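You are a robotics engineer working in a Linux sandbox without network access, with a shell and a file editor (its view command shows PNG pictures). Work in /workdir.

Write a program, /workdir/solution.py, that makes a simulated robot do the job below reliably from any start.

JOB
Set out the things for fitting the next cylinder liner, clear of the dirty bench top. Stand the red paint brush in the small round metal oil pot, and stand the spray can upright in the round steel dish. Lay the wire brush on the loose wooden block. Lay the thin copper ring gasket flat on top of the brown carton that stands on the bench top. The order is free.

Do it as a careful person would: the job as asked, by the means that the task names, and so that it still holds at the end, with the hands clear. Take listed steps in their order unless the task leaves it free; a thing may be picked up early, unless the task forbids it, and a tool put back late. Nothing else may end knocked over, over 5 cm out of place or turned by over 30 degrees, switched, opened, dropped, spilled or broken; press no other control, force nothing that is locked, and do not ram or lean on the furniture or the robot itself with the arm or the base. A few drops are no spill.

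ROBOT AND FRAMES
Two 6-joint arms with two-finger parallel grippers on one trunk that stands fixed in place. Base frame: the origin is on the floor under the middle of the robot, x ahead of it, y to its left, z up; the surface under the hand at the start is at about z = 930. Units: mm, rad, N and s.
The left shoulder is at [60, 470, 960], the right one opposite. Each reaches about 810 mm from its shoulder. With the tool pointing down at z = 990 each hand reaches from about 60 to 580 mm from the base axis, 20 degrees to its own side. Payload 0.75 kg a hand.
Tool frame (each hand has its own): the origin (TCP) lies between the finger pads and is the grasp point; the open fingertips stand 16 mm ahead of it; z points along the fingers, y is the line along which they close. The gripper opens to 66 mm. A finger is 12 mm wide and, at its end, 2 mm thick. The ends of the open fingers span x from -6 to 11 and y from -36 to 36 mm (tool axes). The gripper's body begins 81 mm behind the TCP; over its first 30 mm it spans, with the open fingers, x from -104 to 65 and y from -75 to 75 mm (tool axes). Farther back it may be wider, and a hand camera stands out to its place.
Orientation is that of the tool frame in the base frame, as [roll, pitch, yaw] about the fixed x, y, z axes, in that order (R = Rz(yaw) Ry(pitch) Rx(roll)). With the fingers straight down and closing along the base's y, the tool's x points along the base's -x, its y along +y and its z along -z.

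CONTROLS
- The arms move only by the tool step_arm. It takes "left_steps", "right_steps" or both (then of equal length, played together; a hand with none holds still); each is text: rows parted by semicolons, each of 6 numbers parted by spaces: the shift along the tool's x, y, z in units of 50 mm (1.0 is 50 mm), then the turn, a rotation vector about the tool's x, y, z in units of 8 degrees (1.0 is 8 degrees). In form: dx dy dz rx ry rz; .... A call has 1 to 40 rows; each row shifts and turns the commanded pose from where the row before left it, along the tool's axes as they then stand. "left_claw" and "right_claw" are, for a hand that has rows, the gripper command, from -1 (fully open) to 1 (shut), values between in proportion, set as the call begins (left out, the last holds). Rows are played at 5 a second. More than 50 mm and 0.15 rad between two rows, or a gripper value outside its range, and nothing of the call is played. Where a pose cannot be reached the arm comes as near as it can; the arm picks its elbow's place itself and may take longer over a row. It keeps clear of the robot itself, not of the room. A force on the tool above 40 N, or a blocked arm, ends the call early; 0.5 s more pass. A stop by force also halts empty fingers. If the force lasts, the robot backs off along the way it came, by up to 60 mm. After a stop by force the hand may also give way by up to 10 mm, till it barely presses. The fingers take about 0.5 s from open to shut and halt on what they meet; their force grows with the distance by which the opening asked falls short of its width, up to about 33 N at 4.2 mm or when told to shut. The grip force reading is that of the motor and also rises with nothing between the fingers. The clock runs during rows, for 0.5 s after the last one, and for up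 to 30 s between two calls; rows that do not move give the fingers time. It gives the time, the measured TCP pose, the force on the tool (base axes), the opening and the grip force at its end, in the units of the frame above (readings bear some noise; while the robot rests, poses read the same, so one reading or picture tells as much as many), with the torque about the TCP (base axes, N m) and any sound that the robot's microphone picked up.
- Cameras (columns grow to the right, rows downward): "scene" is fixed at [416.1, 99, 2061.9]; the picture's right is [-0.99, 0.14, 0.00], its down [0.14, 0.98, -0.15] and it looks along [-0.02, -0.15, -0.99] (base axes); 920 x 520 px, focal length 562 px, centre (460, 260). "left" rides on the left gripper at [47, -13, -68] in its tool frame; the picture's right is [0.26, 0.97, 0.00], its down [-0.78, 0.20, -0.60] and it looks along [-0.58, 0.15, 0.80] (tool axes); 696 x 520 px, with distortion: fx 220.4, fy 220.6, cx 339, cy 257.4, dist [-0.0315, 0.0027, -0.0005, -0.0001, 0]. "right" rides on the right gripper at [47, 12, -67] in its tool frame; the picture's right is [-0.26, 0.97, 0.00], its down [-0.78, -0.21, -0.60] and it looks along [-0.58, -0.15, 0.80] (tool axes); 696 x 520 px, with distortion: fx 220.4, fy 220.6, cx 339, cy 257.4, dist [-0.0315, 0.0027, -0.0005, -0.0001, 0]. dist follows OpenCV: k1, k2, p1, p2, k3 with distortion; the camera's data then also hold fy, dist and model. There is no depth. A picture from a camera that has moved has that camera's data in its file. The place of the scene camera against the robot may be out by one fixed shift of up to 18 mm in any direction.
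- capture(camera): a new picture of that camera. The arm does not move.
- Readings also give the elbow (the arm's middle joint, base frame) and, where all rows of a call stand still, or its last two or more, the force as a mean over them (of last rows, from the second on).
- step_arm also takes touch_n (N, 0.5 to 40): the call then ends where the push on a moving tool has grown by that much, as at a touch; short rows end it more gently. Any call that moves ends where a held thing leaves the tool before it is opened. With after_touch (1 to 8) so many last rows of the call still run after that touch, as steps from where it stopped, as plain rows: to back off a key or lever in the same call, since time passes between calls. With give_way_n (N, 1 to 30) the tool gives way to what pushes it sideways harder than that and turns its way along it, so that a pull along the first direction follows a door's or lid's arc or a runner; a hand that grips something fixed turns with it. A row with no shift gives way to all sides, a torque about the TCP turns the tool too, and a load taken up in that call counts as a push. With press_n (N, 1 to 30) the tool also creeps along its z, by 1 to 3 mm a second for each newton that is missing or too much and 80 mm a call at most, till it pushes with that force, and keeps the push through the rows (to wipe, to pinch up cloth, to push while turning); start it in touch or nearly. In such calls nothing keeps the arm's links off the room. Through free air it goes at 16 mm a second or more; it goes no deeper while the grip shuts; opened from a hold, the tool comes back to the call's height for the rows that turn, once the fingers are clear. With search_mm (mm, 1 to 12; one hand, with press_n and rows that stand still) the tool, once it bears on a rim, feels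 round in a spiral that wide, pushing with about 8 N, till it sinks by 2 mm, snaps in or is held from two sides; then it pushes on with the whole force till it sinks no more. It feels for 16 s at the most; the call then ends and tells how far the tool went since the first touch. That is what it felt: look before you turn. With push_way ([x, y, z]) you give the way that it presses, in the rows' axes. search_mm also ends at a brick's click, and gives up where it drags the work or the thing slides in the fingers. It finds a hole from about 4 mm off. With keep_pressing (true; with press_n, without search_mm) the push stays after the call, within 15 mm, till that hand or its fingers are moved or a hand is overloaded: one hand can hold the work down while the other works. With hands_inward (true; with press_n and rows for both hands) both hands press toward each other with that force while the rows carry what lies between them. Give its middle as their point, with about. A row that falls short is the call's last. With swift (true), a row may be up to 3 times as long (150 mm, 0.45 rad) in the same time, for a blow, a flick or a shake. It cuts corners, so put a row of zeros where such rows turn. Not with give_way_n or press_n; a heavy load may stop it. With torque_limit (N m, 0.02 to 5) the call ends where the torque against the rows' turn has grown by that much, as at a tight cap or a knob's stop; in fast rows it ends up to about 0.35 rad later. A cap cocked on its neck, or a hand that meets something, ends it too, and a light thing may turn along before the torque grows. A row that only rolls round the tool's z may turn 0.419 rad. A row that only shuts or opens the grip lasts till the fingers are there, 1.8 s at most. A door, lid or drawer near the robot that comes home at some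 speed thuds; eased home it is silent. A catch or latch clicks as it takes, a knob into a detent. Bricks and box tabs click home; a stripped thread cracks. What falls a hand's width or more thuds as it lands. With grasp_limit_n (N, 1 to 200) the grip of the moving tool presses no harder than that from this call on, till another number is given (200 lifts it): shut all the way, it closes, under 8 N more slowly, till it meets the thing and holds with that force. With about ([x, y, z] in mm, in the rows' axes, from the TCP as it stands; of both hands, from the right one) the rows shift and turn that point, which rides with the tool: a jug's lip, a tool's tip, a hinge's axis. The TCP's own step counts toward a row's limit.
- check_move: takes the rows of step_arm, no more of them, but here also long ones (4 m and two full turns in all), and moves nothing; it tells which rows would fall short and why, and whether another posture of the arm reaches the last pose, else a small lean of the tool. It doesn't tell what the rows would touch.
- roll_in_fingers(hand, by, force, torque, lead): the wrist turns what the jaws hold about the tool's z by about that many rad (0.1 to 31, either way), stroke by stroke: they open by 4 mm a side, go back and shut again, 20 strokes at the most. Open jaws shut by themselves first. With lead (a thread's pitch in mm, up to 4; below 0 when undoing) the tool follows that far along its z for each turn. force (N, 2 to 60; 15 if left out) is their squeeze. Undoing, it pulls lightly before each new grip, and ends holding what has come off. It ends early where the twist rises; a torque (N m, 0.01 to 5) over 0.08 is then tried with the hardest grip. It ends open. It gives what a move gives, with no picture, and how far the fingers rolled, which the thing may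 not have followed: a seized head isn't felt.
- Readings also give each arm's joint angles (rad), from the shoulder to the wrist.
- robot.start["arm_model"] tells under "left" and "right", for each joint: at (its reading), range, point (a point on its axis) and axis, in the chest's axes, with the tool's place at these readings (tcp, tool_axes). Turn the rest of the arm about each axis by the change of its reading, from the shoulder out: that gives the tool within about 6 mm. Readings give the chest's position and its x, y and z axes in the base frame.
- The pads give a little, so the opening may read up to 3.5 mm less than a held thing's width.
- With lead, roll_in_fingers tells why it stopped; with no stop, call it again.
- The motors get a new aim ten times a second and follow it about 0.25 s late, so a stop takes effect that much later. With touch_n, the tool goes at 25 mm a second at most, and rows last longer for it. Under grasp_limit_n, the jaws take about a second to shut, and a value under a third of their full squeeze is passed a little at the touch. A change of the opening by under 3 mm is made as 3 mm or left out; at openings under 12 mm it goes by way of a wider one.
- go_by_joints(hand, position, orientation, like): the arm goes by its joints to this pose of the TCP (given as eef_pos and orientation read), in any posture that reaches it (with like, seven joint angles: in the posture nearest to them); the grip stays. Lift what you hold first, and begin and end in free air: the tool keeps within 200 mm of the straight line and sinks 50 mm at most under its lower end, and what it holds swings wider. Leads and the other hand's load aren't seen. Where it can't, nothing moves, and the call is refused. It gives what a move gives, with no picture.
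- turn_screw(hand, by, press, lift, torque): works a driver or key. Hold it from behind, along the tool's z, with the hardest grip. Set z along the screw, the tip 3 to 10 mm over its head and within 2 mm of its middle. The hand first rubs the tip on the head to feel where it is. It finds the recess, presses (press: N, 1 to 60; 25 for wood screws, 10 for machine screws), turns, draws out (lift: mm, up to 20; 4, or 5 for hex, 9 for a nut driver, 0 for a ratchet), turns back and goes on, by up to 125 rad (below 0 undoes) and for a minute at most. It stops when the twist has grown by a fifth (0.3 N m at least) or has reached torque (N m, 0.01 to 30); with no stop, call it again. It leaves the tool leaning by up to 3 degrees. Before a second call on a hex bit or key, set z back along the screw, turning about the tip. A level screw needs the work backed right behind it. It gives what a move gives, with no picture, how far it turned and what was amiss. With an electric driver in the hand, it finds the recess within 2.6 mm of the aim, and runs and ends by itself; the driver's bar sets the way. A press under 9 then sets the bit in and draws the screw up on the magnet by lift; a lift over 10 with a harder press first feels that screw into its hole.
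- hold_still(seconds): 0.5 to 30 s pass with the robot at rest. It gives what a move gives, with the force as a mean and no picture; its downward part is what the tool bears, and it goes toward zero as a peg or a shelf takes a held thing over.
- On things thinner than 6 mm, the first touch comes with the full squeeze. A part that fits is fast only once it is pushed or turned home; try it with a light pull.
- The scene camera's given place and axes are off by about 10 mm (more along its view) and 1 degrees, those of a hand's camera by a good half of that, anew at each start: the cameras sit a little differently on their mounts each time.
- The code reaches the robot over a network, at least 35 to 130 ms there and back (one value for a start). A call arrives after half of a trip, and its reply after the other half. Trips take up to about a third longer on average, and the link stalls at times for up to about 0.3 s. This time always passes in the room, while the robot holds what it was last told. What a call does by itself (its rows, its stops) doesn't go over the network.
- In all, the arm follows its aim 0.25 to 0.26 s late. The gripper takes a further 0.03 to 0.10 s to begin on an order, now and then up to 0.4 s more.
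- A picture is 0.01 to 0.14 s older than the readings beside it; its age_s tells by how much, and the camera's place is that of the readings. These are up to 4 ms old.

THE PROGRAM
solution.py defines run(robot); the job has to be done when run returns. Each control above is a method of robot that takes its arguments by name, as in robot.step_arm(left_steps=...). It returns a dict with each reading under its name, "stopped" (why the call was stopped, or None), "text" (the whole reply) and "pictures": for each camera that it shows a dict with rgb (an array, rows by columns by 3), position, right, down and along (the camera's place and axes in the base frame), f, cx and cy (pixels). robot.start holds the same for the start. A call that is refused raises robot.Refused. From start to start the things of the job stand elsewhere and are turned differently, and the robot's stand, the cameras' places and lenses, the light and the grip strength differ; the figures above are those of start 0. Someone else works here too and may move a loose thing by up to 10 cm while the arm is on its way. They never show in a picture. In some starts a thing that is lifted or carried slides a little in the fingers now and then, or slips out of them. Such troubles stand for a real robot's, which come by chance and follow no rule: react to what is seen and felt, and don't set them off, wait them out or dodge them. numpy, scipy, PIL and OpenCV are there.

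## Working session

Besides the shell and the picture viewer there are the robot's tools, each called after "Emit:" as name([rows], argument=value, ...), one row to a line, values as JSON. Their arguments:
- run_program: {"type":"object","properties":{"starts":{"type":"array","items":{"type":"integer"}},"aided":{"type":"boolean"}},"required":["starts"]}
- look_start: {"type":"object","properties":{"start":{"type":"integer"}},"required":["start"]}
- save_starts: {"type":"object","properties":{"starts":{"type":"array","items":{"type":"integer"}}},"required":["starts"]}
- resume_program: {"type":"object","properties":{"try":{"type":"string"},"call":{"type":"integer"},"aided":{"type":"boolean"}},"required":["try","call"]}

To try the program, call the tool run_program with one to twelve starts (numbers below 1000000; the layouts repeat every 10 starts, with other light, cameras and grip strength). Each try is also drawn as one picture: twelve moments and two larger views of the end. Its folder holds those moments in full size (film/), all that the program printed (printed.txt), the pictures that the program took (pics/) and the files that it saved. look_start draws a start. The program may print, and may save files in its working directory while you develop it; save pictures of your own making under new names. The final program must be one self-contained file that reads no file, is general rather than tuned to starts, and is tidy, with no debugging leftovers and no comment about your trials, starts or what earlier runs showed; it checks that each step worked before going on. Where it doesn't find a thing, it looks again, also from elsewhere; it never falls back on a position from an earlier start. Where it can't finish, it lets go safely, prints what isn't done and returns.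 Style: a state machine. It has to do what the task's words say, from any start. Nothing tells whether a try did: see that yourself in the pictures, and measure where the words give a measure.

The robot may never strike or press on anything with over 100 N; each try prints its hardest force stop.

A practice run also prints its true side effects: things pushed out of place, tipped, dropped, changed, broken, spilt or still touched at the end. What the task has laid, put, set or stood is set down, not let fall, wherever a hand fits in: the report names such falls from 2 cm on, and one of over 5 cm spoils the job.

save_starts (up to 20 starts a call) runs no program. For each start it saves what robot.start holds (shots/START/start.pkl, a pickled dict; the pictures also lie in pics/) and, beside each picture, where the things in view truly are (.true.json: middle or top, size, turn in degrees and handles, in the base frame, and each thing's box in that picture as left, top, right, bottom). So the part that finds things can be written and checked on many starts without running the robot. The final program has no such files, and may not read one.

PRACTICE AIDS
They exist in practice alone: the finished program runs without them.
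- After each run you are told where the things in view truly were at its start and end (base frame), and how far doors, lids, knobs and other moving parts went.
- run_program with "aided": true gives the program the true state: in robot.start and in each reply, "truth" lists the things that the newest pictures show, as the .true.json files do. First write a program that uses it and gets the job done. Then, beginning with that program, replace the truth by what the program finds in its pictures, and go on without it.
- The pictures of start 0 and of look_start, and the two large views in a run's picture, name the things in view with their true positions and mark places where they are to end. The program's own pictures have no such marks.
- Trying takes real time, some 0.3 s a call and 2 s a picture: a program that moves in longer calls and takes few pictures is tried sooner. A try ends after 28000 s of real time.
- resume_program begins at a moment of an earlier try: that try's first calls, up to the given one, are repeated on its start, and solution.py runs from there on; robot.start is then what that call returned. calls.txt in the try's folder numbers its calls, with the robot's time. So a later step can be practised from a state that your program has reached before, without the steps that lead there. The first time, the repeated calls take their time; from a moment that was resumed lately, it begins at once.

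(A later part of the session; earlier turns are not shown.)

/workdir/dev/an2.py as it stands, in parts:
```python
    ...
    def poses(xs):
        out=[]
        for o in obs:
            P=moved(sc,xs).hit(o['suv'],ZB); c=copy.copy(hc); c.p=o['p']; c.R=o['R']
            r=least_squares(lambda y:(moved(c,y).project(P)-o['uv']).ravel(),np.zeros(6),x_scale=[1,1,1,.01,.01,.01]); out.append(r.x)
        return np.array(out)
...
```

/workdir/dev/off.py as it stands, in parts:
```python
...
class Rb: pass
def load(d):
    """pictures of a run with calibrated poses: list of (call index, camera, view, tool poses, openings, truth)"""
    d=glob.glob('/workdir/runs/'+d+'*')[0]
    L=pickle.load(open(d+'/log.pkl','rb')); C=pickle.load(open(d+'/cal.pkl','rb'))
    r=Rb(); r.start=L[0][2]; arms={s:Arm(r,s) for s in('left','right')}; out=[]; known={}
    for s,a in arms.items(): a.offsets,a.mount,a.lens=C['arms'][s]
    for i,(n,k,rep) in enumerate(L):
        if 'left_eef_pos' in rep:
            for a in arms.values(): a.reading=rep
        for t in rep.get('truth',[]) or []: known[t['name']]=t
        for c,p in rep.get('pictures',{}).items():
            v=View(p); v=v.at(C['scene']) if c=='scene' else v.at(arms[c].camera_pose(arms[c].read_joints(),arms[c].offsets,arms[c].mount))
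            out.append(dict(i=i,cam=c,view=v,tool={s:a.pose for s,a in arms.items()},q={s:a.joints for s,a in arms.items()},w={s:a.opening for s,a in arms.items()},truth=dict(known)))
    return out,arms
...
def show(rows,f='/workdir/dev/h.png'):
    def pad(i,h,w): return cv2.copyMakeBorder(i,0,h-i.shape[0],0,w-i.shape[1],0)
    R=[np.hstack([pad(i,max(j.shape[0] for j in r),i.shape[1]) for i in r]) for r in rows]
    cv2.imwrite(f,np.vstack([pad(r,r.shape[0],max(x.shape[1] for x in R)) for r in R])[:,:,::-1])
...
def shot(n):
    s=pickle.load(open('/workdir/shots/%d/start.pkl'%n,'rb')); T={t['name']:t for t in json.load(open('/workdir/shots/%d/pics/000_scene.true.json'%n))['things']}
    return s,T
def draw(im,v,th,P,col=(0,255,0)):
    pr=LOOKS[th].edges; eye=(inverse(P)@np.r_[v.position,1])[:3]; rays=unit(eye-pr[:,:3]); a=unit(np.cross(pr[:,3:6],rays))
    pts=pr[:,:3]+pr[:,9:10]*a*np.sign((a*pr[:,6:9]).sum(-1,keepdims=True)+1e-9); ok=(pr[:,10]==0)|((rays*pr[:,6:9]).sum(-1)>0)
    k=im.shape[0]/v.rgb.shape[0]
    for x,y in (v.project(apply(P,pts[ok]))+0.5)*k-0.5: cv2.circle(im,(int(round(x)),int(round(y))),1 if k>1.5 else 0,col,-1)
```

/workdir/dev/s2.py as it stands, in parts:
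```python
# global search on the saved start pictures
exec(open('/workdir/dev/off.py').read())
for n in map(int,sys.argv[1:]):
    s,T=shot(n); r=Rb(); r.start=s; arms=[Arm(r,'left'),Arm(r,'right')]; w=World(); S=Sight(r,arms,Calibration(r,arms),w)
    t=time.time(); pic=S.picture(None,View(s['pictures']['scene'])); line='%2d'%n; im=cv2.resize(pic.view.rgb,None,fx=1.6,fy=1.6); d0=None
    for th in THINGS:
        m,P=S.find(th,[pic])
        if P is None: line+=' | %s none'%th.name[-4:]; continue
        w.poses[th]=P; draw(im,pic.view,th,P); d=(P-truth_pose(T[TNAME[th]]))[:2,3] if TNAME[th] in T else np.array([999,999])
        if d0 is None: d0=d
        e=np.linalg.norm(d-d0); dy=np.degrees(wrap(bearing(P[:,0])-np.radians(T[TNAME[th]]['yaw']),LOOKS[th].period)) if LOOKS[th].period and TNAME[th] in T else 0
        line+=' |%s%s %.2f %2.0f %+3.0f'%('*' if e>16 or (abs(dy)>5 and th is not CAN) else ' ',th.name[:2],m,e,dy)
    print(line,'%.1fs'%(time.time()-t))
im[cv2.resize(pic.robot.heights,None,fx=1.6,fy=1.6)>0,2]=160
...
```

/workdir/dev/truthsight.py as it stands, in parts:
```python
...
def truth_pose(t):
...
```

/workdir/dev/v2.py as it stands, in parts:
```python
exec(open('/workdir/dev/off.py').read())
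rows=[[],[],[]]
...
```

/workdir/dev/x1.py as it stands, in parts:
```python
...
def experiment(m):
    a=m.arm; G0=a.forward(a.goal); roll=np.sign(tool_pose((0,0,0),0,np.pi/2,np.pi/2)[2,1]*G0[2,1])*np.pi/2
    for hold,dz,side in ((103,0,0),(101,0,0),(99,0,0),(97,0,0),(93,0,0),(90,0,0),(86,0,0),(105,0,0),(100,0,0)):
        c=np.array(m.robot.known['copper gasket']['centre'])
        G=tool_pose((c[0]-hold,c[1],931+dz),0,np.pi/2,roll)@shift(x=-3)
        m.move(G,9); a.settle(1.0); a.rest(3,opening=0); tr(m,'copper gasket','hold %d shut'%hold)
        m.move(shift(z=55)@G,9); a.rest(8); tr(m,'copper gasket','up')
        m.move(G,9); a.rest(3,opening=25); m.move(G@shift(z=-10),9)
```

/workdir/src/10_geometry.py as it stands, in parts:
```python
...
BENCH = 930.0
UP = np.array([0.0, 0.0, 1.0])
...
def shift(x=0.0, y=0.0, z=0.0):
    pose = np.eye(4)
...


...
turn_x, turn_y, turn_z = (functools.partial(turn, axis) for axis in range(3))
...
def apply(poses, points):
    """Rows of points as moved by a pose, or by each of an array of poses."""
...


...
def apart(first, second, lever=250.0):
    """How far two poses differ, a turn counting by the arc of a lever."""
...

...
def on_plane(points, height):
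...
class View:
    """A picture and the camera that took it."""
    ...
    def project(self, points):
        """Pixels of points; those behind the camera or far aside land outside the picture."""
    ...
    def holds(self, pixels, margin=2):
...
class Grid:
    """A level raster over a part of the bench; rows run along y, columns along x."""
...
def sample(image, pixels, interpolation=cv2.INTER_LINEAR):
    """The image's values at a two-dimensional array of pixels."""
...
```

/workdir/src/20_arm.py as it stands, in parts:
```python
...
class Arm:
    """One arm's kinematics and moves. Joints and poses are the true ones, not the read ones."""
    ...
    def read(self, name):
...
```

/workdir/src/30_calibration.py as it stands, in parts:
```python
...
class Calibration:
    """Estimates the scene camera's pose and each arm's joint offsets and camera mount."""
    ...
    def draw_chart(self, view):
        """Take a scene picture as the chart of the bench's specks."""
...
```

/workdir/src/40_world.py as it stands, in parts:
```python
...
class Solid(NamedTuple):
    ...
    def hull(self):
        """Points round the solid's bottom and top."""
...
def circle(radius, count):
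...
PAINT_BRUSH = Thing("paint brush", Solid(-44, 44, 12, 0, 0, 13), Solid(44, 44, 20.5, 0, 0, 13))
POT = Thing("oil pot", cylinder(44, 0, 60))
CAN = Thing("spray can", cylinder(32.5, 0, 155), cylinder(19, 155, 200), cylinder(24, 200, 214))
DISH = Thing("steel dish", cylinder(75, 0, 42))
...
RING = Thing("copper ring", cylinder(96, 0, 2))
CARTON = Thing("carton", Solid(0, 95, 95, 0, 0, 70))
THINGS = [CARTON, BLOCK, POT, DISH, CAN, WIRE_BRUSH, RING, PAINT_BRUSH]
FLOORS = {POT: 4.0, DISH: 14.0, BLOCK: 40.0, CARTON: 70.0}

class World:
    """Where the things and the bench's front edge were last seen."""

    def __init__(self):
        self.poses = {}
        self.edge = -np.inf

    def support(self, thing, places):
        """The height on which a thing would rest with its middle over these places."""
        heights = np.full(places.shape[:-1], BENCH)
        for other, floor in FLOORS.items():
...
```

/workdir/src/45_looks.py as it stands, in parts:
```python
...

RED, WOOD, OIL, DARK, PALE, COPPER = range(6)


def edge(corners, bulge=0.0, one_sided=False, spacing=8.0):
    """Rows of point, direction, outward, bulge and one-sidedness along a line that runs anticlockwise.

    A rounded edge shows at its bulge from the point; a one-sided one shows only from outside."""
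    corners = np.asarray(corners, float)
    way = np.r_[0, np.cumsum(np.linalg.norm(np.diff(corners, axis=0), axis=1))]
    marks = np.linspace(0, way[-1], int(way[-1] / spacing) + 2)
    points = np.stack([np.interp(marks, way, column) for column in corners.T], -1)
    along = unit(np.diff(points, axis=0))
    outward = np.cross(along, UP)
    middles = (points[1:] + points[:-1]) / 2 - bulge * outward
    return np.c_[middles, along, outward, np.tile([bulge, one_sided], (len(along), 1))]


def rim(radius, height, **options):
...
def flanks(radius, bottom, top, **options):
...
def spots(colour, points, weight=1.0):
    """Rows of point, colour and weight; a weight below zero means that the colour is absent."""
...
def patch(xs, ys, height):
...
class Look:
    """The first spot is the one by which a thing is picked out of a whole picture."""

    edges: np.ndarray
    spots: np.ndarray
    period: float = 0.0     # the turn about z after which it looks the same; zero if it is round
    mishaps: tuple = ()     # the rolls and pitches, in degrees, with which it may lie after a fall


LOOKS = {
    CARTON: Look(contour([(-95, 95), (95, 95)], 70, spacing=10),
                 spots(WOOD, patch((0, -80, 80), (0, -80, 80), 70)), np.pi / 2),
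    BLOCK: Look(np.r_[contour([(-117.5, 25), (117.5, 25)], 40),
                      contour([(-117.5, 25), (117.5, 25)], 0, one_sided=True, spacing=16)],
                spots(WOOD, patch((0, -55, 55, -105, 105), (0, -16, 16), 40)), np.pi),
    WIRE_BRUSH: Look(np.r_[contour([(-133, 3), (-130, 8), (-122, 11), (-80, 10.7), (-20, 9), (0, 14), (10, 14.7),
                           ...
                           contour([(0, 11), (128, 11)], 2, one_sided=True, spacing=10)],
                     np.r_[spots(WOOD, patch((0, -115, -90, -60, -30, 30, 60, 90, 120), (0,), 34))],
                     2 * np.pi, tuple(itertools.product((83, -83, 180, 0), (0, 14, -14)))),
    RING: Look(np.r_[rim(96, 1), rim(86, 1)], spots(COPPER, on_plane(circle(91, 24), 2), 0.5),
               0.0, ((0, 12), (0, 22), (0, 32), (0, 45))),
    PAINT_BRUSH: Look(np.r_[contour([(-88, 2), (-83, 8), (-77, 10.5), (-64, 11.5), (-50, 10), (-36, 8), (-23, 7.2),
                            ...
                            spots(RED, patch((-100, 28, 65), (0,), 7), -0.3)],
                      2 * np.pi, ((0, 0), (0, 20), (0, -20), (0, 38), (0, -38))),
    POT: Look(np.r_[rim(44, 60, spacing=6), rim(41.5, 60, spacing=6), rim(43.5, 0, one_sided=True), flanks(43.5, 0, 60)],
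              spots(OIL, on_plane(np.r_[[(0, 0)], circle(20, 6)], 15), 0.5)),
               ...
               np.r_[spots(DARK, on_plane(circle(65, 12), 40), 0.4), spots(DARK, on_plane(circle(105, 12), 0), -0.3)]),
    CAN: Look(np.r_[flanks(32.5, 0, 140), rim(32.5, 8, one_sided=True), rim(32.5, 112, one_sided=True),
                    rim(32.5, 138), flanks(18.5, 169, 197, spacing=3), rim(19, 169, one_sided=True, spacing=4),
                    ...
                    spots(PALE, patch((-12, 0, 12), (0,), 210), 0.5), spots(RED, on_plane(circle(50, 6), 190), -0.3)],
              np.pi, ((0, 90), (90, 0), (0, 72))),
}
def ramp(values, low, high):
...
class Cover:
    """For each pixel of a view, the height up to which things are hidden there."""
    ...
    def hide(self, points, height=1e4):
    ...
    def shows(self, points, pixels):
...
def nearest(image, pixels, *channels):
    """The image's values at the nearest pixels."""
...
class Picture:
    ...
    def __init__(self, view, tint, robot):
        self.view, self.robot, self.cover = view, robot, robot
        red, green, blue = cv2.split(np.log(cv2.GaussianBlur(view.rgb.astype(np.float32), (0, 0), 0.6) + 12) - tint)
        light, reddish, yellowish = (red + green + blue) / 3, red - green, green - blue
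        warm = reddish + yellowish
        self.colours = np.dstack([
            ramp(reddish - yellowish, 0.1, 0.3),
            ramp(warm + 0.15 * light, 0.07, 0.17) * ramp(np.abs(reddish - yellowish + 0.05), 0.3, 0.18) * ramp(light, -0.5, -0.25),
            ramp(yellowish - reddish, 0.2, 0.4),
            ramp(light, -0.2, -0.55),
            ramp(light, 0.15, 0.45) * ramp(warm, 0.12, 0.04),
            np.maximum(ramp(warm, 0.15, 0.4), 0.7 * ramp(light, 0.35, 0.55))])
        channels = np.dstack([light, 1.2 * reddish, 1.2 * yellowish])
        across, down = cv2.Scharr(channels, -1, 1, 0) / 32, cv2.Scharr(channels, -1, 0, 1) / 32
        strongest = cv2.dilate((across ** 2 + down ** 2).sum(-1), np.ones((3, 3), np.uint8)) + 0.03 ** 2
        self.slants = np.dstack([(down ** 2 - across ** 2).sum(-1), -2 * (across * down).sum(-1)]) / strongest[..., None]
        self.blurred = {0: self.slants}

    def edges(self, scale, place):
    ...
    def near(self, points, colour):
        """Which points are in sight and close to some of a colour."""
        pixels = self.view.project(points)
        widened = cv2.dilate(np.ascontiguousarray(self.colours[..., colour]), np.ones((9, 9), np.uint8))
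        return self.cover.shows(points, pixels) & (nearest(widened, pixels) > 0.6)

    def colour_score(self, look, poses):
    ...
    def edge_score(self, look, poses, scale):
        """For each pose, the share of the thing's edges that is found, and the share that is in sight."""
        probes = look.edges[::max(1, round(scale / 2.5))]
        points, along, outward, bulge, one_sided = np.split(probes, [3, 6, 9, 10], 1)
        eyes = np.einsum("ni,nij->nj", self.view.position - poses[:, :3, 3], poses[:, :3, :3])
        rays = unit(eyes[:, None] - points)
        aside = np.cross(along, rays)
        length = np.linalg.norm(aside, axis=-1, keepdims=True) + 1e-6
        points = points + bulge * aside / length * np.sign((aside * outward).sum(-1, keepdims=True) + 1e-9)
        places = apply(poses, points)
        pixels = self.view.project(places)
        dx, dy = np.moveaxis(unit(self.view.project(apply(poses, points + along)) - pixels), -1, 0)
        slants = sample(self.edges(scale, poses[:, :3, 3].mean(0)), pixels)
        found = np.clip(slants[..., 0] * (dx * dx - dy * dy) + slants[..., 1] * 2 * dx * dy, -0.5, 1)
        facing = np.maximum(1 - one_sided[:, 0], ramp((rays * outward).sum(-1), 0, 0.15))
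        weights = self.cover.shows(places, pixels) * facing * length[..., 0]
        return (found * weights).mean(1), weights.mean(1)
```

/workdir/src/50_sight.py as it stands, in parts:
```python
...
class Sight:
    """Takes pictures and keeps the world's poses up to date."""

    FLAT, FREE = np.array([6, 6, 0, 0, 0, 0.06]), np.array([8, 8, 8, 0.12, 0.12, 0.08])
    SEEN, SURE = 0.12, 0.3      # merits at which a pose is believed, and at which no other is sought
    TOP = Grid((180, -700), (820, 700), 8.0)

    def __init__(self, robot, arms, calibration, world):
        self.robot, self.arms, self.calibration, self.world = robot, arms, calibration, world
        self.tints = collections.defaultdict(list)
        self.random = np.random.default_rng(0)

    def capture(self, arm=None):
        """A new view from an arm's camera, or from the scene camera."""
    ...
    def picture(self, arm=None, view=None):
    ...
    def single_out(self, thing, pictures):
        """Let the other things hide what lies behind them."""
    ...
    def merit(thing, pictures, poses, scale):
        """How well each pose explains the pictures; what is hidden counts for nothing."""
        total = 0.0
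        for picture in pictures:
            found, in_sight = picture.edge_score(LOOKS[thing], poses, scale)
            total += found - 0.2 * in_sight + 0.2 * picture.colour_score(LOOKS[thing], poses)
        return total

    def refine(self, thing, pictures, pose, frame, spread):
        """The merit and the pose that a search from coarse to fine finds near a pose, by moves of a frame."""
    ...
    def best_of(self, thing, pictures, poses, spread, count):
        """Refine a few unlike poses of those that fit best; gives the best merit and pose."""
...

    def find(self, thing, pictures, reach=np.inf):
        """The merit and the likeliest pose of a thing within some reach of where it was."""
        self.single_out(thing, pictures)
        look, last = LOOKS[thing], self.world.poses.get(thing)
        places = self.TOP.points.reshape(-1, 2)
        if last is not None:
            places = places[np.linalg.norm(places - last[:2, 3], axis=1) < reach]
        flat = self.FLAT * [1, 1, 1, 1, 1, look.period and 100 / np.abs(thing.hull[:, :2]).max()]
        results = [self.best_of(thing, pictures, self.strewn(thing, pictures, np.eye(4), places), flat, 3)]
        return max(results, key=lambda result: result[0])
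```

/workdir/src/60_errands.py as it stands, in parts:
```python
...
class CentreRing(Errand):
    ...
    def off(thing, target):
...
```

View /workdir/dev/h.png

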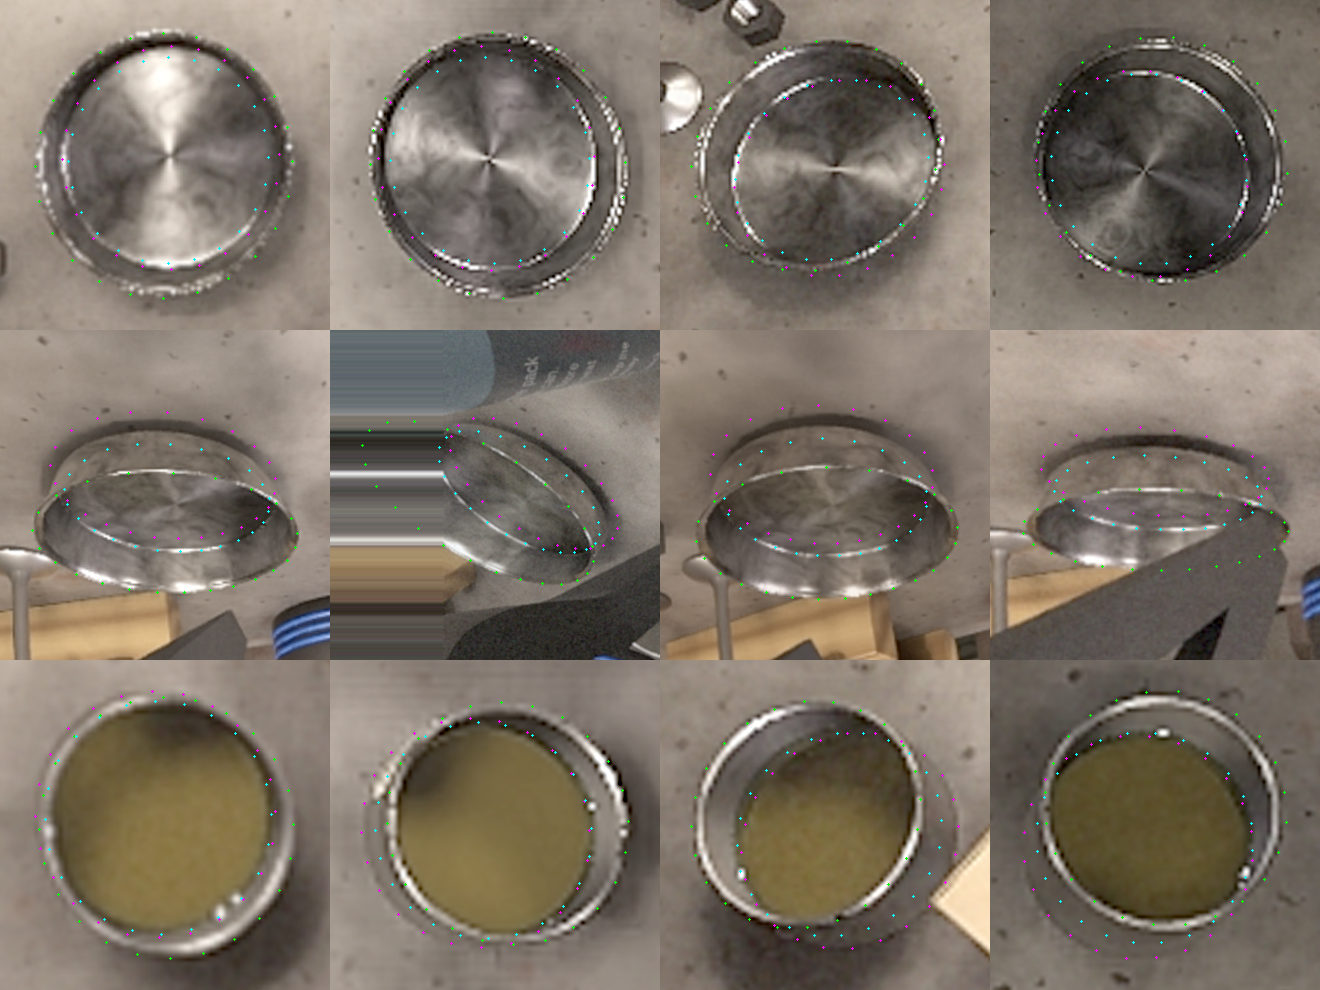

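```bash
cd /workdir; python3 - <<'EOF'
s=open('src/45_looks.py').read()
s=s.replace("RED, WOOD, OIL, DARK, PALE, COPPER = range(6)","RED, WOOD, OIL, STEEL, PALE, COPPER = range(6)\nALL_ROUND, OUTSIDE = (-2.0, 2.0), (0.0, 2.0)")
s=s.replace('''def edge(corners, bulge=0.0, one_sided=False, spacing=8.0):
    """Rows of point, direction, outward, bulge and one-sidedness along a line that runs anticlockwise.

    A rounded edge shows at its bulge from the point; a one-sided one shows only from outside."""''','''def edge(corners, bulge=0.0, sides=ALL_ROUND, spacing=8.0):
    """Rows of point, direction, outward, bulge and sides along a line that runs anticlockwise.

    A rounded edge shows at its bulge from the point. The sides bound the outward part of the
    directions from which it shows."""''').replace("np.tile([bulge, one_sided], (len(along), 1))","np.tile([bulge, *sides], (len(along), 1))")
s=s.replace("one_sided=True","sides=OUTSIDE")
a=s.index("    POT: Look("); b=s.index("    CAN: Look(")
s=s[:a]+'''    POT: Look(np.r_[rim(43.3, 60, spacing=6), rim(40.8, 60, spacing=6), rim(40.3, 17, sides=(-2, 0.08), spacing=6),
                    flanks(43, 0, 60)],
              spots(OIL, on_plane(np.r_[[(0, 0)], circle(20, 6)], 17), 0.7)),
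    DISH: Look(np.concatenate([rim(74.5, 42), rim(71.5, 42), rim(61, 14, sides=(-2, 0.4), spacing=5)]
                              + [edge(on_plane([spoke / 8, spoke], 14), spacing=6) for spoke in circle(24, 12)]),
               np.r_[spots(STEEL, on_plane(np.r_[circle(62, 12), circle(30, 6)], 40), 0.6),
                     spots(STEEL, on_plane(circle(105, 12), 0), -0.3)]),
'''+s[b:]
s=s.replace("ramp(reddish - yellowish, 0.1, 0.3),","ramp(reddish - np.abs(yellowish), 0.05, 0.25),")
s=s.replace("            ramp(light, -0.2, -0.55),\n","            np.maximum(ramp(light, -0.2, -0.55), ramp(warm, -0.03, -0.12)),\n")
s=s.replace("points, along, outward, bulge, one_sided = np.split(probes, [3, 6, 9, 10], 1)","points, along, outward, bulge, sides = np.split(probes, [3, 6, 9, 10], 1)")
s=s.replace("        facing = np.maximum(1 - one_sided[:, 0], ramp((rays * outward).sum(-1), 0, 0.15))\n","        side = (rays * outward).sum(-1)\n        facing = ramp(np.minimum(side - sides[:, 0], sides[:, 1] - side), 0, 0.15)\n")
s=s.replace('''    """The first spot is the one by which a thing is picked out of a whole picture."""
''','''    """Edges and spots in a thing's frame. The first spot's colour picks it out of a whole picture."""
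''')
s=s.replace('''        """Which points are in sight and close to some of a colour."""
        pixels = self.view.project(points)
        widened = cv2.dilate(np.ascontiguousarray(self.colours[..., colour]), np.ones((9, 9), np.uint8))
        return self.cover.shows(points, pixels) & (nearest(widened, pixels) > 0.6)''','''        """Which points lie close to some of a colour."""
        pixels = self.view.project(points)
        widened = cv2.dilate(np.ascontiguousarray(self.colours[..., colour]), np.ones((9, 9), np.uint8))
        return self.view.holds(pixels) & (nearest(widened, pixels) > 0.6)''')
open('src/45_looks.py','w').write(s)
s=open('dev/off.py').read()
s=s.replace("ok=(pr[:,10]==0)|((rays*pr[:,6:9]).sum(-1)>0)","sd=(rays*pr[:,6:9]).sum(-1); ok=(sd>pr[:,10])&(sd<pr[:,11])")
open('dev/off.py','w').write(s)
EOF
python3 dev/s2.py $(seq 10 19) > /tmp/a.txt & python3 dev/s2.py $(seq 0 9); wait; cat /tmp/a.txt
```

```text
 0 | ca 0.69  0  +1 | wo 0.47  3  +1 | oi 0.32  5  +0 | st 0.25  9  +0 | sp 0.31 11 -33 | wi 0.48  6  +1 | co 0.50  6  +0 |*pa 0.33 182 -102 1.6s
 1 | ca 0.60  0  +1 | wo 0.34  6  -0 | oi 0.35  5  +0 | st 0.24  8  +0 | sp 0.28 12 -37 | wi 0.49 10  +1 | co 0.55  6  +0 | pa 0.63 10  +1 1.5s
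 2 | ca 0.76  0  +0 | wo 0.56  2  -0 | oi 0.35  3  +0 | st 0.24  3  +0 | sp 0.30  4 -39 | wi 0.55  3  -0 | co 0.50  1  +0 | pa 0.36  3  +0 1.5s
 3 | ca 0.78  0  +0 | wo 0.60  2  +0 | oi 0.37  1  +0 | st 0.29  0  +0 | sp 0.33  1 -38 | wi 0.53  3  +1 | co 0.59  2  +0 | pa 0.51  4  -1 1.5s
 4 | ca 0.47  0  -0 | wo 0.33  8  -1 | oi 0.36  2  +0 | st 0.24  4  +0 | sp 0.25  5 -30 | wi 0.46 10  -0 | co 0.56  4  +0 | pa 0.52  4  -1 1.4s
 5 | ca 0.79  0  -1 | wo 0.63  3  -1 | oi 0.34  1  +0 | st 0.31  5  +0 | sp 0.24  7 -39 | wi 0.47  7  -1 | co 0.54  4  +0 | pa 0.58  5  -1 1.4s
 6 | ca 0.79  0  -1 | wo 0.56  3  -1 | oi 0.31  4  +0 | st 0.21  7  +0 | sp 0.34  6 -36 | wi 0.55  5  -1 | co 0.63  3  +0 | pa 0.47  3  +0 1.8s
 7 | ca 0.52  0  +0 | wo 0.44  2  +0 | oi 0.27  3  +0 | st 0.23  7  +0 | sp 0.37 13 -39 | wi 0.49  5  +1 | co 0.17  8  +0 | pa 0.49 12  -0 1.8s
 8 | ca 0.72  0  +0 | wo 0.54  1  +1 | oi 0.35  1  +0 | st 0.32  1  +0 | sp 0.28  1 -41 | wi 0.46  3  -1 | co 0.72  0  +0 | pa 0.59  2  -1 1.8s
 9 | ca 0.48  0  +1 | wo 0.55  2  +0 | oi 0.32  5  +0 | st 0.21 11  +0 | sp 0.26 16 -31 | wi 0.46  3  -0 | co 0.31  7  +0 | pa 0.30 12  +0 1.8s
10 | ca 0.75  0  +0 | wo 0.62  1  +0 | oi 0.37  2  +0 | st 0.25  2  +0 | sp 0.32  3 -38 | wi 0.53  4  -0 | co 0.63  2  +0 | pa 0.45  3  -1 1.5s
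11 | ca 0.73  0  +0 | wo 0.40  1  -0 | oi 0.33  2  +0 | st 0.23  2  +0 | sp 0.31  3 -39 | wi 0.47  2  +0 | co 0.40  2  +0 | pa 0.60  5  -0 1.5s
12 | ca 0.68  0  -1 | wo 0.58  1  -1 | oi 0.34  4  +0 | st 0.24  5  +0 | sp 0.38  8 -39 | wi 0.53  5  +0 | co 0.26  3  +0 | pa 0.56  6  -1 1.5s
13 | ca 0.48  0  +1 | wo 0.63  9  +1 | oi 0.40  3  +0 | st 0.28  9  +0 | sp 0.27 13 -39 | wi 0.51 14  +0 | co 0.35  8  +0 | pa 0.47  9  +2 1.5s
14 | ca 0.70  0  +1 | wo 0.42  1  -0 | oi 0.38  0  +0 | st 0.26  3  +0 | sp 0.30  4 -41 | wi 0.49  3  +1 | co 0.63  1  +0 | pa 0.36  3  -0 1.5s
15 | ca 0.48  0  +1 | wo 0.47  4  +0 | oi 0.35  5  +0 | st 0.27  8  +0 | sp 0.31  7 -47 | wi 0.54  6  +1 | co 0.56  6  +0 | pa 0.41  4  -0 1.5s
16 | ca 0.76  0  +0 | wo 0.55  4  +0 | oi 0.32  3  +0 | st 0.18  5  +0 | sp 0.32  3 -37 | wi 0.52  3  -1 | co 0.59  2  +0 | pa 0.55  1  +0 1.6s
17 | ca 0.63  0  +0 | wo 0.46  2  -0 | oi 0.29  4  +0 | st 0.29  2  +0 | sp 0.38  4 -38 | wi 0.57  5  -0 | co 0.43  3  +0 | pa 0.63  3  +0 1.6s
18 | ca 0.75  0  +0 | wo 0.59  1  +1 | oi 0.37  1  +0 | st 0.29  2  +0 | sp 0.34  6 -46 | wi 0.53  2  -0 | co 0.43  3  +0 | pa 0.55  2  -0 1.6s
19 | ca 0.51  0  +0 | wo 0.60  3  +0 | oi 0.36  5  +0 | st 0.22  6  +0 | sp 0.28 13 -49 | wi 0.48  6  +0 | co 0.32  4  +0 | pa 0.41  7  -1 1.6s
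```

```bash
cd /workdir; cat > dev/s3.py <<'EOF'
# true merits against the best false ones
exec(open('/workdir/dev/off.py').read())
R=collections.defaultdict(list)
for n in range(20):
    s,T=shot(n); r=Rb(); r.start=s; arms=[Arm(r,'left'),Arm(r,'right')]; w=World(); S=Sight(r,arms,Calibration(r,arms),w)
    pic=S.picture(None,View(s['pictures']['scene']))
    for th in THINGS: w.poses[th]=S.find(th,[pic])[1]
    for th in THINGS:
        if n==0 and th is PAINT_BRUSH: continue
        P=w.poses[th]; S.single_out(th,[pic]); row=[n]
        for k in(0,1):
            if k:
                keep=pic.robot; pic.robot=Cover(pic.view,keep.heights.copy()); h=apply(P,th.hull); c=h.mean(0)
                if th is RING:
                    for a,b in zip(circle(1,24),np.roll(circle(1,24),1,0)): pic.robot.hide(apply(P,on_plane([a*80,a*102,b*80,b*102],1)))
                else: pic.robot.hide(c+(h-c)*1.15)
                P=S.find(th,[pic])[1]; pic.robot=keep
            if P is None: row+=[0,0,0,0,0,0]; continue
            f,v=pic.edge_score(LOOKS[th],P[None],1); row+=[f[0],v[0],pic.colour_score(LOOKS[th],P[None])[0],S.merit(th,[pic],P[None],1)[0],P[0,3],P[1,3]]
        R[th].append(row)
for th,r in R.items():
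    r=np.array(r); print(th.name)
    for k in np.argsort(r[:,4])[:3]: print('   true  %2d f %.2f v %.2f col %.2f m %.2f'%tuple(r[k,:5]))
    for k in np.argsort(-r[:,10])[:3]: print('   FALSE %2d f %.2f v %.2f col %.2f m %.2f at %.0f %.0f'%(r[k,0],*r[k,7:]))
EOF
python3 dev/s3.py
```

```text
carton
   true   4 f 0.47 v 0.99 col 1.00 m 0.47
   true  13 f 0.47 v 0.97 col 1.00 m 0.48
   true  15 f 0.48 v 1.00 col 1.00 m 0.48
   FALSE 17 f 0.24 v 0.40 col 0.33 m 0.23 at 584 81
   FALSE  7 f 0.26 v 0.54 col 0.33 m 0.22 at 567 36
   FALSE 14 f 0.23 v 0.37 col 0.33 m 0.22 at 522 207
wooden block
   true   4 f 0.28 v 0.45 col 0.73 m 0.33
   true   1 f 0.28 v 0.48 col 0.79 m 0.34
   true  11 f 0.31 v 0.50 col 0.97 m 0.40
   FALSE  6 f 0.32 v 0.80 col 0.27 m 0.21 at 570 387
   FALSE  2 f 0.30 v 0.79 col 0.31 m 0.21 at 456 511
   FALSE 16 f 0.31 v 0.79 col 0.23 m 0.20 at 570 397
oil pot
   true   7 f 0.34 v 0.77 col 0.39 m 0.27
   true  17 f 0.38 v 0.77 col 0.34 m 0.29
   true   6 f 0.33 v 0.77 col 0.70 m 0.31
   FALSE 15 f 0.20 v 0.35 col 0.00 m 0.13 at 637 -155
   FALSE  6 f 0.15 v 0.77 col 0.68 m 0.13 at 721 386
   FALSE  8 f 0.07 v 0.41 col 0.70 m 0.13 at 677 364
steel dish
   true  16 f 0.22 v 0.89 col 0.72 m 0.18
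   true   6 f 0.25 v 0.92 col 0.69 m 0.21
   true   9 f 0.28 v 1.00 col 0.64 m 0.21
   FALSE  8 f 0.18 v 0.74 col 0.59 m 0.15 at 776 165
   FALSE 19 f 0.11 v 0.30 col 0.33 m 0.12 at 528 -173
   FALSE  9 f 0.11 v 0.29 col 0.32 m 0.11 at 520 -184
spray can
   true   5 f 0.17 v 0.36 col 0.73 m 0.24
   true   4 f 0.19 v 0.58 col 0.86 m 0.25
   true   9 f 0.21 v 0.56 col 0.83 m 0.26
   FALSE 14 f 0.06 v 0.55 col 1.00 m 0.15 at 410 -0
   FALSE 13 f 0.03 v 0.41 col 0.89 m 0.13 at 301 -159
   FALSE  3 f 0.02 v 0.57 col 1.07 m 0.12 at 348 -141
wire brush
   true   4 f 0.43 v 0.83 col 0.99 m 0.46
   true   9 f 0.42 v 0.81 col 1.00 m 0.46
   true   8 f 0.43 v 0.83 col 1.00 m 0.46
   FALSE  5 f 0.39 v 0.85 col 0.76 m 0.38 at 593 156
   FALSE  6 f 0.35 v 0.77 col 0.78 m 0.35 at 557 204
   FALSE 15 f 0.37 v 0.84 col 0.78 m 0.35 at 553 158
copper ring
   true   7 f 0.32 v 0.98 col 0.20 m 0.17
   true  12 f 0.38 v 0.81 col 0.18 m 0.26
   true   9 f 0.41 v 0.95 col 0.46 m 0.31
   FALSE 10 f 0.13 v 0.34 col -0.19 m 0.03 at 797 171
   FALSE  6 f 0.04 v 0.08 col 0.02 m 0.02 at 231 672
   FALSE  4 f 0.09 v 0.22 col -0.10 m 0.02 at 750 691
paint brush
   true   9 f 0.32 v 0.79 col 0.70 m 0.30
   true  14 f 0.40 v 0.98 col 0.77 m 0.36
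   true   2 f 0.32 v 0.48 col 0.70 m 0.36
   FALSE  7 f 0.29 v 0.97 col 0.98 m 0.29 at 247 18
   FALSE 12 f 0.29 v 0.93 col 0.90 m 0.29 at 722 -691
   FALSE 18 f 0.30 v 0.98 col 0.58 m 0.22 at 262 -6
```

```bash
cd /workdir; sed -i 's/ramp(reddish - np.abs(yellowish), 0.05, 0.25),/ramp(reddish - np.maximum(2 * yellowish, -0.7 * yellowish), 0.03, 0.22),/' src/45_looks.py
python3 - <<'EOF'
s=open('/workdir/dev/s3.py').read()
s=s.replace("row+=[f[0],v[0],pic.colour_score(LOOKS[th],P[None])[0],S.merit(th,[pic],P[None],1)[0],P[0,3],P[1,3]]","row+=[f[0],v[0],pic.colour_score(LOOKS[th],P[None])[0],S.merit(th,[pic],P[None],1)[0],S.merit(th,[pic],P[None],2.6)[0],S.merit(th,[pic],P[None],3.7)[0]]")
s=s[:s.index("for th,r in R.items()")]+'''for th,r in R.items():
    r=np.array(r); print('%14s'%th.name,' | '.join('true min %.2f med %.2f false max %.2f gap %.2f'%(r[:,4+k].min(),np.median(r[:,4+k]),r[:,10+k].max(),(r[:,4+k]-r[:,10+k]).min()) for k in range(3)))
'''
open('/workdir/dev/s3.py','w').write(s)
EOF
python3 dev/s3.py
```

```text
        carton true min 0.47 med 0.69 false max 0.23 gap 0.27 | true min 0.42 med 0.67 false max 0.21 gap 0.26 | true min 0.47 med 0.68 false max 0.21 gap 0.28
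  wooden block true min 0.33 med 0.55 false max 0.21 gap 0.19 | true min 0.31 med 0.54 false max 0.27 gap 0.13 | true min 0.31 med 0.51 false max 0.36 gap 0.08
       oil pot true min 0.27 med 0.35 false max 0.13 gap 0.16 | true min 0.31 med 0.41 false max 0.18 gap 0.17 | true min 0.34 med 0.47 false max 0.26 gap 0.17
    steel dish true min 0.18 med 0.24 false max 0.15 gap 0.09 | true min 0.18 med 0.31 false max 0.19 gap 0.09 | true min 0.22 med 0.40 false max 0.26 gap 0.07
     spray can true min 0.24 med 0.31 false max 0.15 gap 0.12 | true min 0.24 med 0.33 false max 0.14 gap 0.13 | true min 0.24 med 0.34 false max 0.15 gap 0.14
    wire brush true min 0.46 med 0.50 false max 0.38 gap 0.09 | true min 0.47 med 0.54 false max 0.42 gap 0.07 | true min 0.51 med 0.60 false max 0.52 gap 0.00
   copper ring true min 0.17 med 0.52 false max 0.03 gap 0.17 | true min 0.22 med 0.51 false max 0.06 gap 0.22 | true min 0.27 med 0.55 false max 0.11 gap 0.27
   paint brush true min 0.30 med 0.53 false max 0.29 gap 0.19 | true min 0.31 med 0.55 false max 0.29 gap 0.21 | true min 0.36 med 0.56 false max 0.30 gap 0.25
```

```bash
cd /workdir; python3 - <<'EOF'
s=open('src/45_looks.py').read()
s=s.replace('''    period: float = 0.0 ''','''    doubt: float            # the score that a mere likeness reaches
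    period: float = 0.0 ''')
s=s.replace("(0, -80, 80), 70)), np.pi / 2)","(0, -80, 80), 70)), 0.45, np.pi / 2)").replace("(0, -16, 16), 40)), np.pi)","(0, -16, 16), 40)), 0.5, np.pi)")
s=s.replace('''                     np.r_[spots(WOOD, patch((0, -115, -90, -60, -30, 30, 60, 90, 120), (0,), 34))],
                     2 * np.pi,''','''                     spots(WOOD, patch((0, -115, -90, -60, -30, 30, 60, 90, 120), (0,), 34)),
                     0.5, 2 * np.pi,''')
s=s.replace("               0.0, ((0, 12),","               0.25, 0.0, ((0, 12),").replace("                      2 * np.pi, ((0, 0), (0, 20)","                      0.42, 2 * np.pi, ((0, 0), (0, 20)")
s=s.replace("circle(20, 6)], 17), 0.7)),","circle(20, 6)], 17), 0.7), 0.38),").replace("on_plane(circle(105, 12), 0), -0.3)]),","on_plane(circle(105, 12), 0), -0.3)], 0.3),").replace("              np.pi, ((0, 90),","              0.42, np.pi, ((0, 90),")
s=s.replace("        self.blurred = {0: self.slants}\n","        self.blurred, self.light = {0: self.slants}, light\n")
open('src/45_looks.py','w').write(s)
s=open('src/50_sight.py').read()
s=s.replace("total += found - 0.2 * in_sight + 0.2","total += found - LOOKS[thing].doubt * in_sight + 0.2")
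s=s.replace("    SEEN, SURE = 0.12, 0.3      # merits at which a pose is believed, and at which no other is sought\n","    IN_HAND = np.array([5, 1, 5, 0.03, 0.12, 0.03])\n    SEEN, SURE = 0.02, 0.15     # merits at which a pose is believed, and at which no mishap is suspected\n")
a=s.index("    def find(self")
s=s[:a]+'''    def potted(self):
        """The poses in which the paint brush can stand in the pot."""
        return np.array([in_pot(self.world, side, 31 - 56 * np.tan(lean), lean) @ turn_x(face) @ BRUSH_FOOT
                         for side in np.radians(range(0, 360, 12)) for lean in np.radians([4, 15, 28, 40, 50])
                         for face in np.radians([0, 45, 90, 135])])

    def find(self, thing, pictures, reach=np.inf):
        """The merit and the likeliest pose of a thing within some reach of where it was."""
        self.single_out(thing, pictures)
        look, last = LOOKS[thing], self.world.poses.get(thing)
        places = self.TOP.points.reshape(-1, 2)
        flat = self.FLAT * [1, 1, 1, 1, 1, look.period and 100 / np.abs(thing.hull[:, :2]).max()]
        results = []

        def consider(poses, spread, count, bonus):
            merit, pose = self.best_of(thing, pictures, poses, spread, count)
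            results.append((merit + bonus, merit, pose))

        if last is not None:
            places = places[np.linalg.norm(places - last[:2, 3], axis=1) < reach]
            consider(last[None], *((flat, 1, 0.06) if last[2, 2] > 0.99999 else (self.FREE / 2, 1, -0.02)))
        strewn = self.strewn(thing, pictures, np.eye(4), places)
        raised = strewn[:, 2, 3] > BENCH + 1
        consider(strewn[~raised], flat, 3, 0.0)
        consider(strewn[raised], flat, 2, -0.06 if last is None or last[2, 3] < BENCH + 10 else 0.0)
        if thing is PAINT_BRUSH and POT in self.world.poses:
            consider(self.potted(), self.FREE / 2, 2, -0.02)
        if last is not None and max(result[0] for result in results) < self.SURE * len(pictures):
            for roll, pitch in np.radians(look.mishaps):
                consider(self.strewn(thing, pictures, turn_y(pitch) @ turn_x(roll), places), self.FREE, 1, -0.08)
        return max(results, key=lambda result: result[0])[1:]

    def locate(self, thing, pictures, reach=np.inf):
        """Note where a thing is, if the pictures show it."""
        merit, pose = self.find(thing, pictures, reach)
        if merit > self.SEEN:
            self.world.poses[thing] = pose
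        return merit > self.SEEN

    def survey(self):
        """Look over the whole bench with the scene camera; gives the things that it does not show."""
        picture = self.picture()
        self.calibration.draw_chart(picture.view)
        missing = [thing for thing in THINGS if not self.locate(thing, [picture])]
        self.world.edge = self.front_edge(picture)
        self.world.clutter = self.clutter(picture)
        return missing

    def front_edge(self, picture):
        """Coming from the back, the first long straight step from the bench's light into the dark."""
        grid = Grid((140, -420), (440, 420), 1.5)
        pixels = grid.pixels(picture.view, BENCH)
        steps = np.gradient(cv2.blur(sample(picture.light, pixels), (3, 15)), axis=1)
        steps[~picture.robot.shows(on_plane(grid.points, BENCH), pixels)] = 0
        strength = np.median(cv2.dilate(steps, np.ones((1, 5), np.uint8)), 0)
        last = np.flatnonzero(strength > 0.5 * strength.max())[-1]
        near = np.s_[max(last - 8, 0):last + 1]
        return np.average(grid.points[0, near, 0], weights=np.maximum(steps[:, near].mean(0), 1e-6) ** 2)

    def clutter(self, picture):
        """The view, and how many pixels each of its pixels is from any outline that no known thing explains."""
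        smooth = cv2.medianBlur(picture.light, 3)
        slope = np.hypot(cv2.Scharr(smooth, -1, 1, 0), cv2.Scharr(smooth, -1, 0, 1)) / 32
        known = Cover(picture.view, picture.robot.heights.copy())
        for thing, pose in self.world.poses.items():
            known.hide(apply(pose, thing.hull))
        front = self.world.edge
        known.hide(on_plane([(x, y) for x in (front, front - 500) for y in (-1200, 1200)], BENCH))
        unknown = cv2.dilate(known.heights, np.ones((11, 11), np.uint8)) == 0
        outlines = (((slope > 0.12) | (smooth < -1.3)) & unknown).astype(np.uint8)
        _, labels, statistics, _ = cv2.connectedComponentsWithStats(outlines)
        large = outlines * (statistics[labels, cv2.CC_STAT_AREA] > 30)
        return picture.view, cv2.distanceTransform(1 - large, cv2.DIST_L2, 3)
'''
open('src/50_sight.py','w').write(s)
s=open('src/40_world.py').read()
s=s.replace('''

class World:''','''BRUSH_FOOT = shift(-88, 0, -6.5)


def in_pot(world, side, offset, lean):
    """A frame on the pot's floor, offset to one side; its x points down, and what stands on it leans to that side."""
    floor = shift(*world.poses[POT][:3, 3] + FLOORS[POT] * UP)
    return floor @ turn_z(side) @ shift(offset) @ turn_y(np.pi / 2 + lean)


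class World:''',1).replace("        self.edge = -np.inf\n","        self.edge, self.clutter = -np.inf, None\n")
open('src/40_world.py','w').write(s)
EOF
cat > dev/s4.py <<'EOF'
exec(open('/workdir/dev/off.py').read())
ims=[]
for n in range(20):
    s,T=shot(n); r=Rb(); r.start=s; r.capture=lambda camera:s; arms=[Arm(r,'left'),Arm(r,'right')]; w=World(); S=Sight(r,arms,Calibration(r,arms),w)
    t=time.time(); miss=S.survey(); print(n,[m.name for m in miss],'edge %.1f'%(w.poses[CARTON][0,3]-w.edge),'%.1fs'%(time.time()-t),end=' ; ')
    v,d=w.clutter; im=v.rgb.copy(); im[d==0]=(255,0,255)
    for x,y in v.project(on_plane([(w.edge,y) for y in range(-600,600,20)],BENCH)): cv2.circle(im,(int(x),int(y)),1,(0,255,0),-1)
    c=int(v.project(np.array([480,0,930.]))[0]); ims.append(im[:,max(c-250,0):max(c-250,0)+500])
show([ims[0:3],ims[7:10]])
EOF
python3 dev/s4.py
```

```text
0 [] edge 320.9 1.8s ; 1 [] edge 311.3 1.9s ; 2 [] edge 316.9 1.9s ; 3 [] edge 318.2 1.9s ; 4 [] edge 315.4 1.8s ; 5 [] edge 320.4 1.8s ; 6 [] edge 317.8 2.0s ; 7 [] edge 325.6 1.9s ; 8 [] edge 319.3 2.0s ; 9 [] edge 320.3 1.9s ; 10 [] edge 320.4 2.1s ; 11 [] edge 314.6 2.3s ; 12 [] edge 323.4 2.3s ; 13 [] edge 323.8 1.9s ; 14 [] edge 316.3 1.9s ; 15 [] edge 311.7 1.9s ; 16 [] edge 315.7 1.8s ; 17 [] edge 321.4 1.8s ; 18 [] edge 319.7 1.8s ; 19 [] edge 321.8 1.8s ; 
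```

View /workdir/dev/h.png

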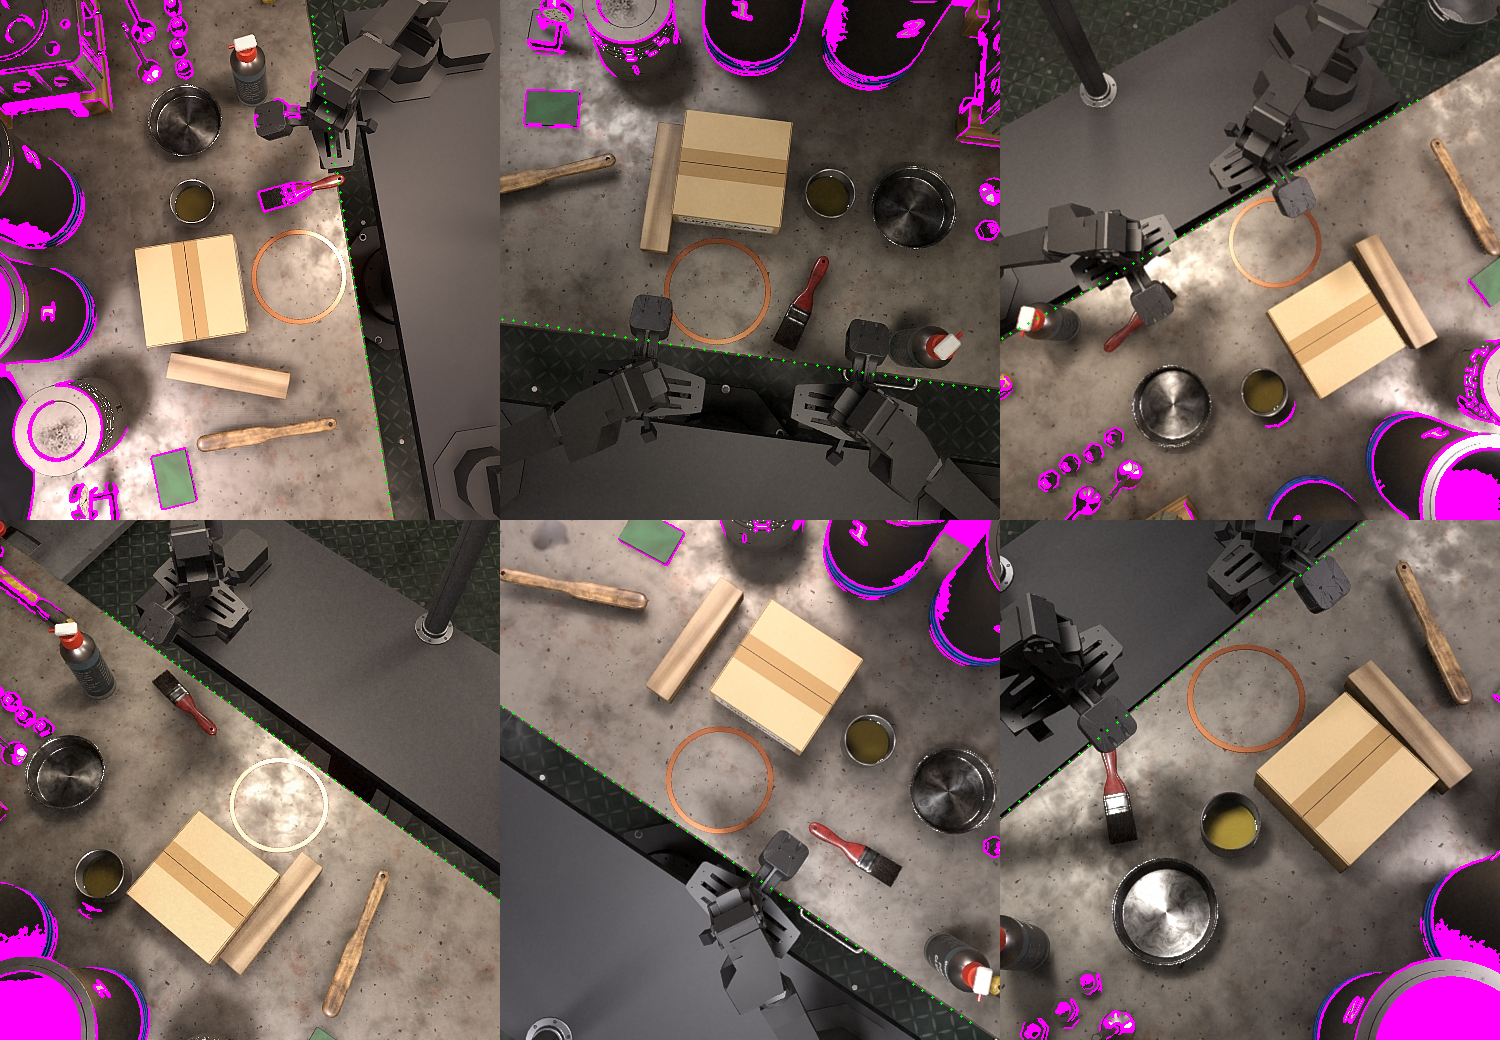

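```bash
cd /workdir; cat > dev/s5.py <<'EOF'
exec(open('/workdir/dev/off.py').read())
s,T=shot(0); r=Rb(); r.start=s; r.capture=lambda camera:s; arms=[Arm(r,'left'),Arm(r,'right')]; w=World(); S=Sight(r,arms,Calibration(r,arms),w)
S.survey(); pic=S.picture(); th=PAINT_BRUSH; P=w.poses.pop(th); S.single_out(th,[pic]); print(P, S.merit(th,[pic],P[None],1),pic.edge_score(LOOKS[th],P[None],1),pic.colour_score(LOOKS[th],P[None]))
Q=truth_pose(T['paint brush']); Q[:3,3]+=(w.poses[RING]-truth_pose(T['copper gasket']))[:3,3]; m,Q=S.refine(th,[pic],Q,Q,S.FLAT); print(m,pic.edge_score(LOOKS[th],Q[None],1),pic.colour_score(LOOKS[th],Q[None]))
st=S.strewn(th,[pic],np.eye(4),S.TOP.points.reshape(-1,2)); d=np.array([apart(Q,p,80) for p in st]); print(len(st),d.min(),np.argsort(-S.merit(th,[pic],st,6)).tolist().index(d.argmin()))
EOF
python3 dev/s5.py
```

```text
[[ -0.07   1.     0.   253.23]
 [ -1.    -0.07   0.   -50.12]
 [  0.     0.     1.   930.  ]
 [  0.     0.     0.     1.  ]] [0.12] (array([0.31]), array([0.99])) [1.16]
0.11953195232274763 (array([0.32]), array([0.72])) [0.5]
2500 2.9145609327198287 8
```

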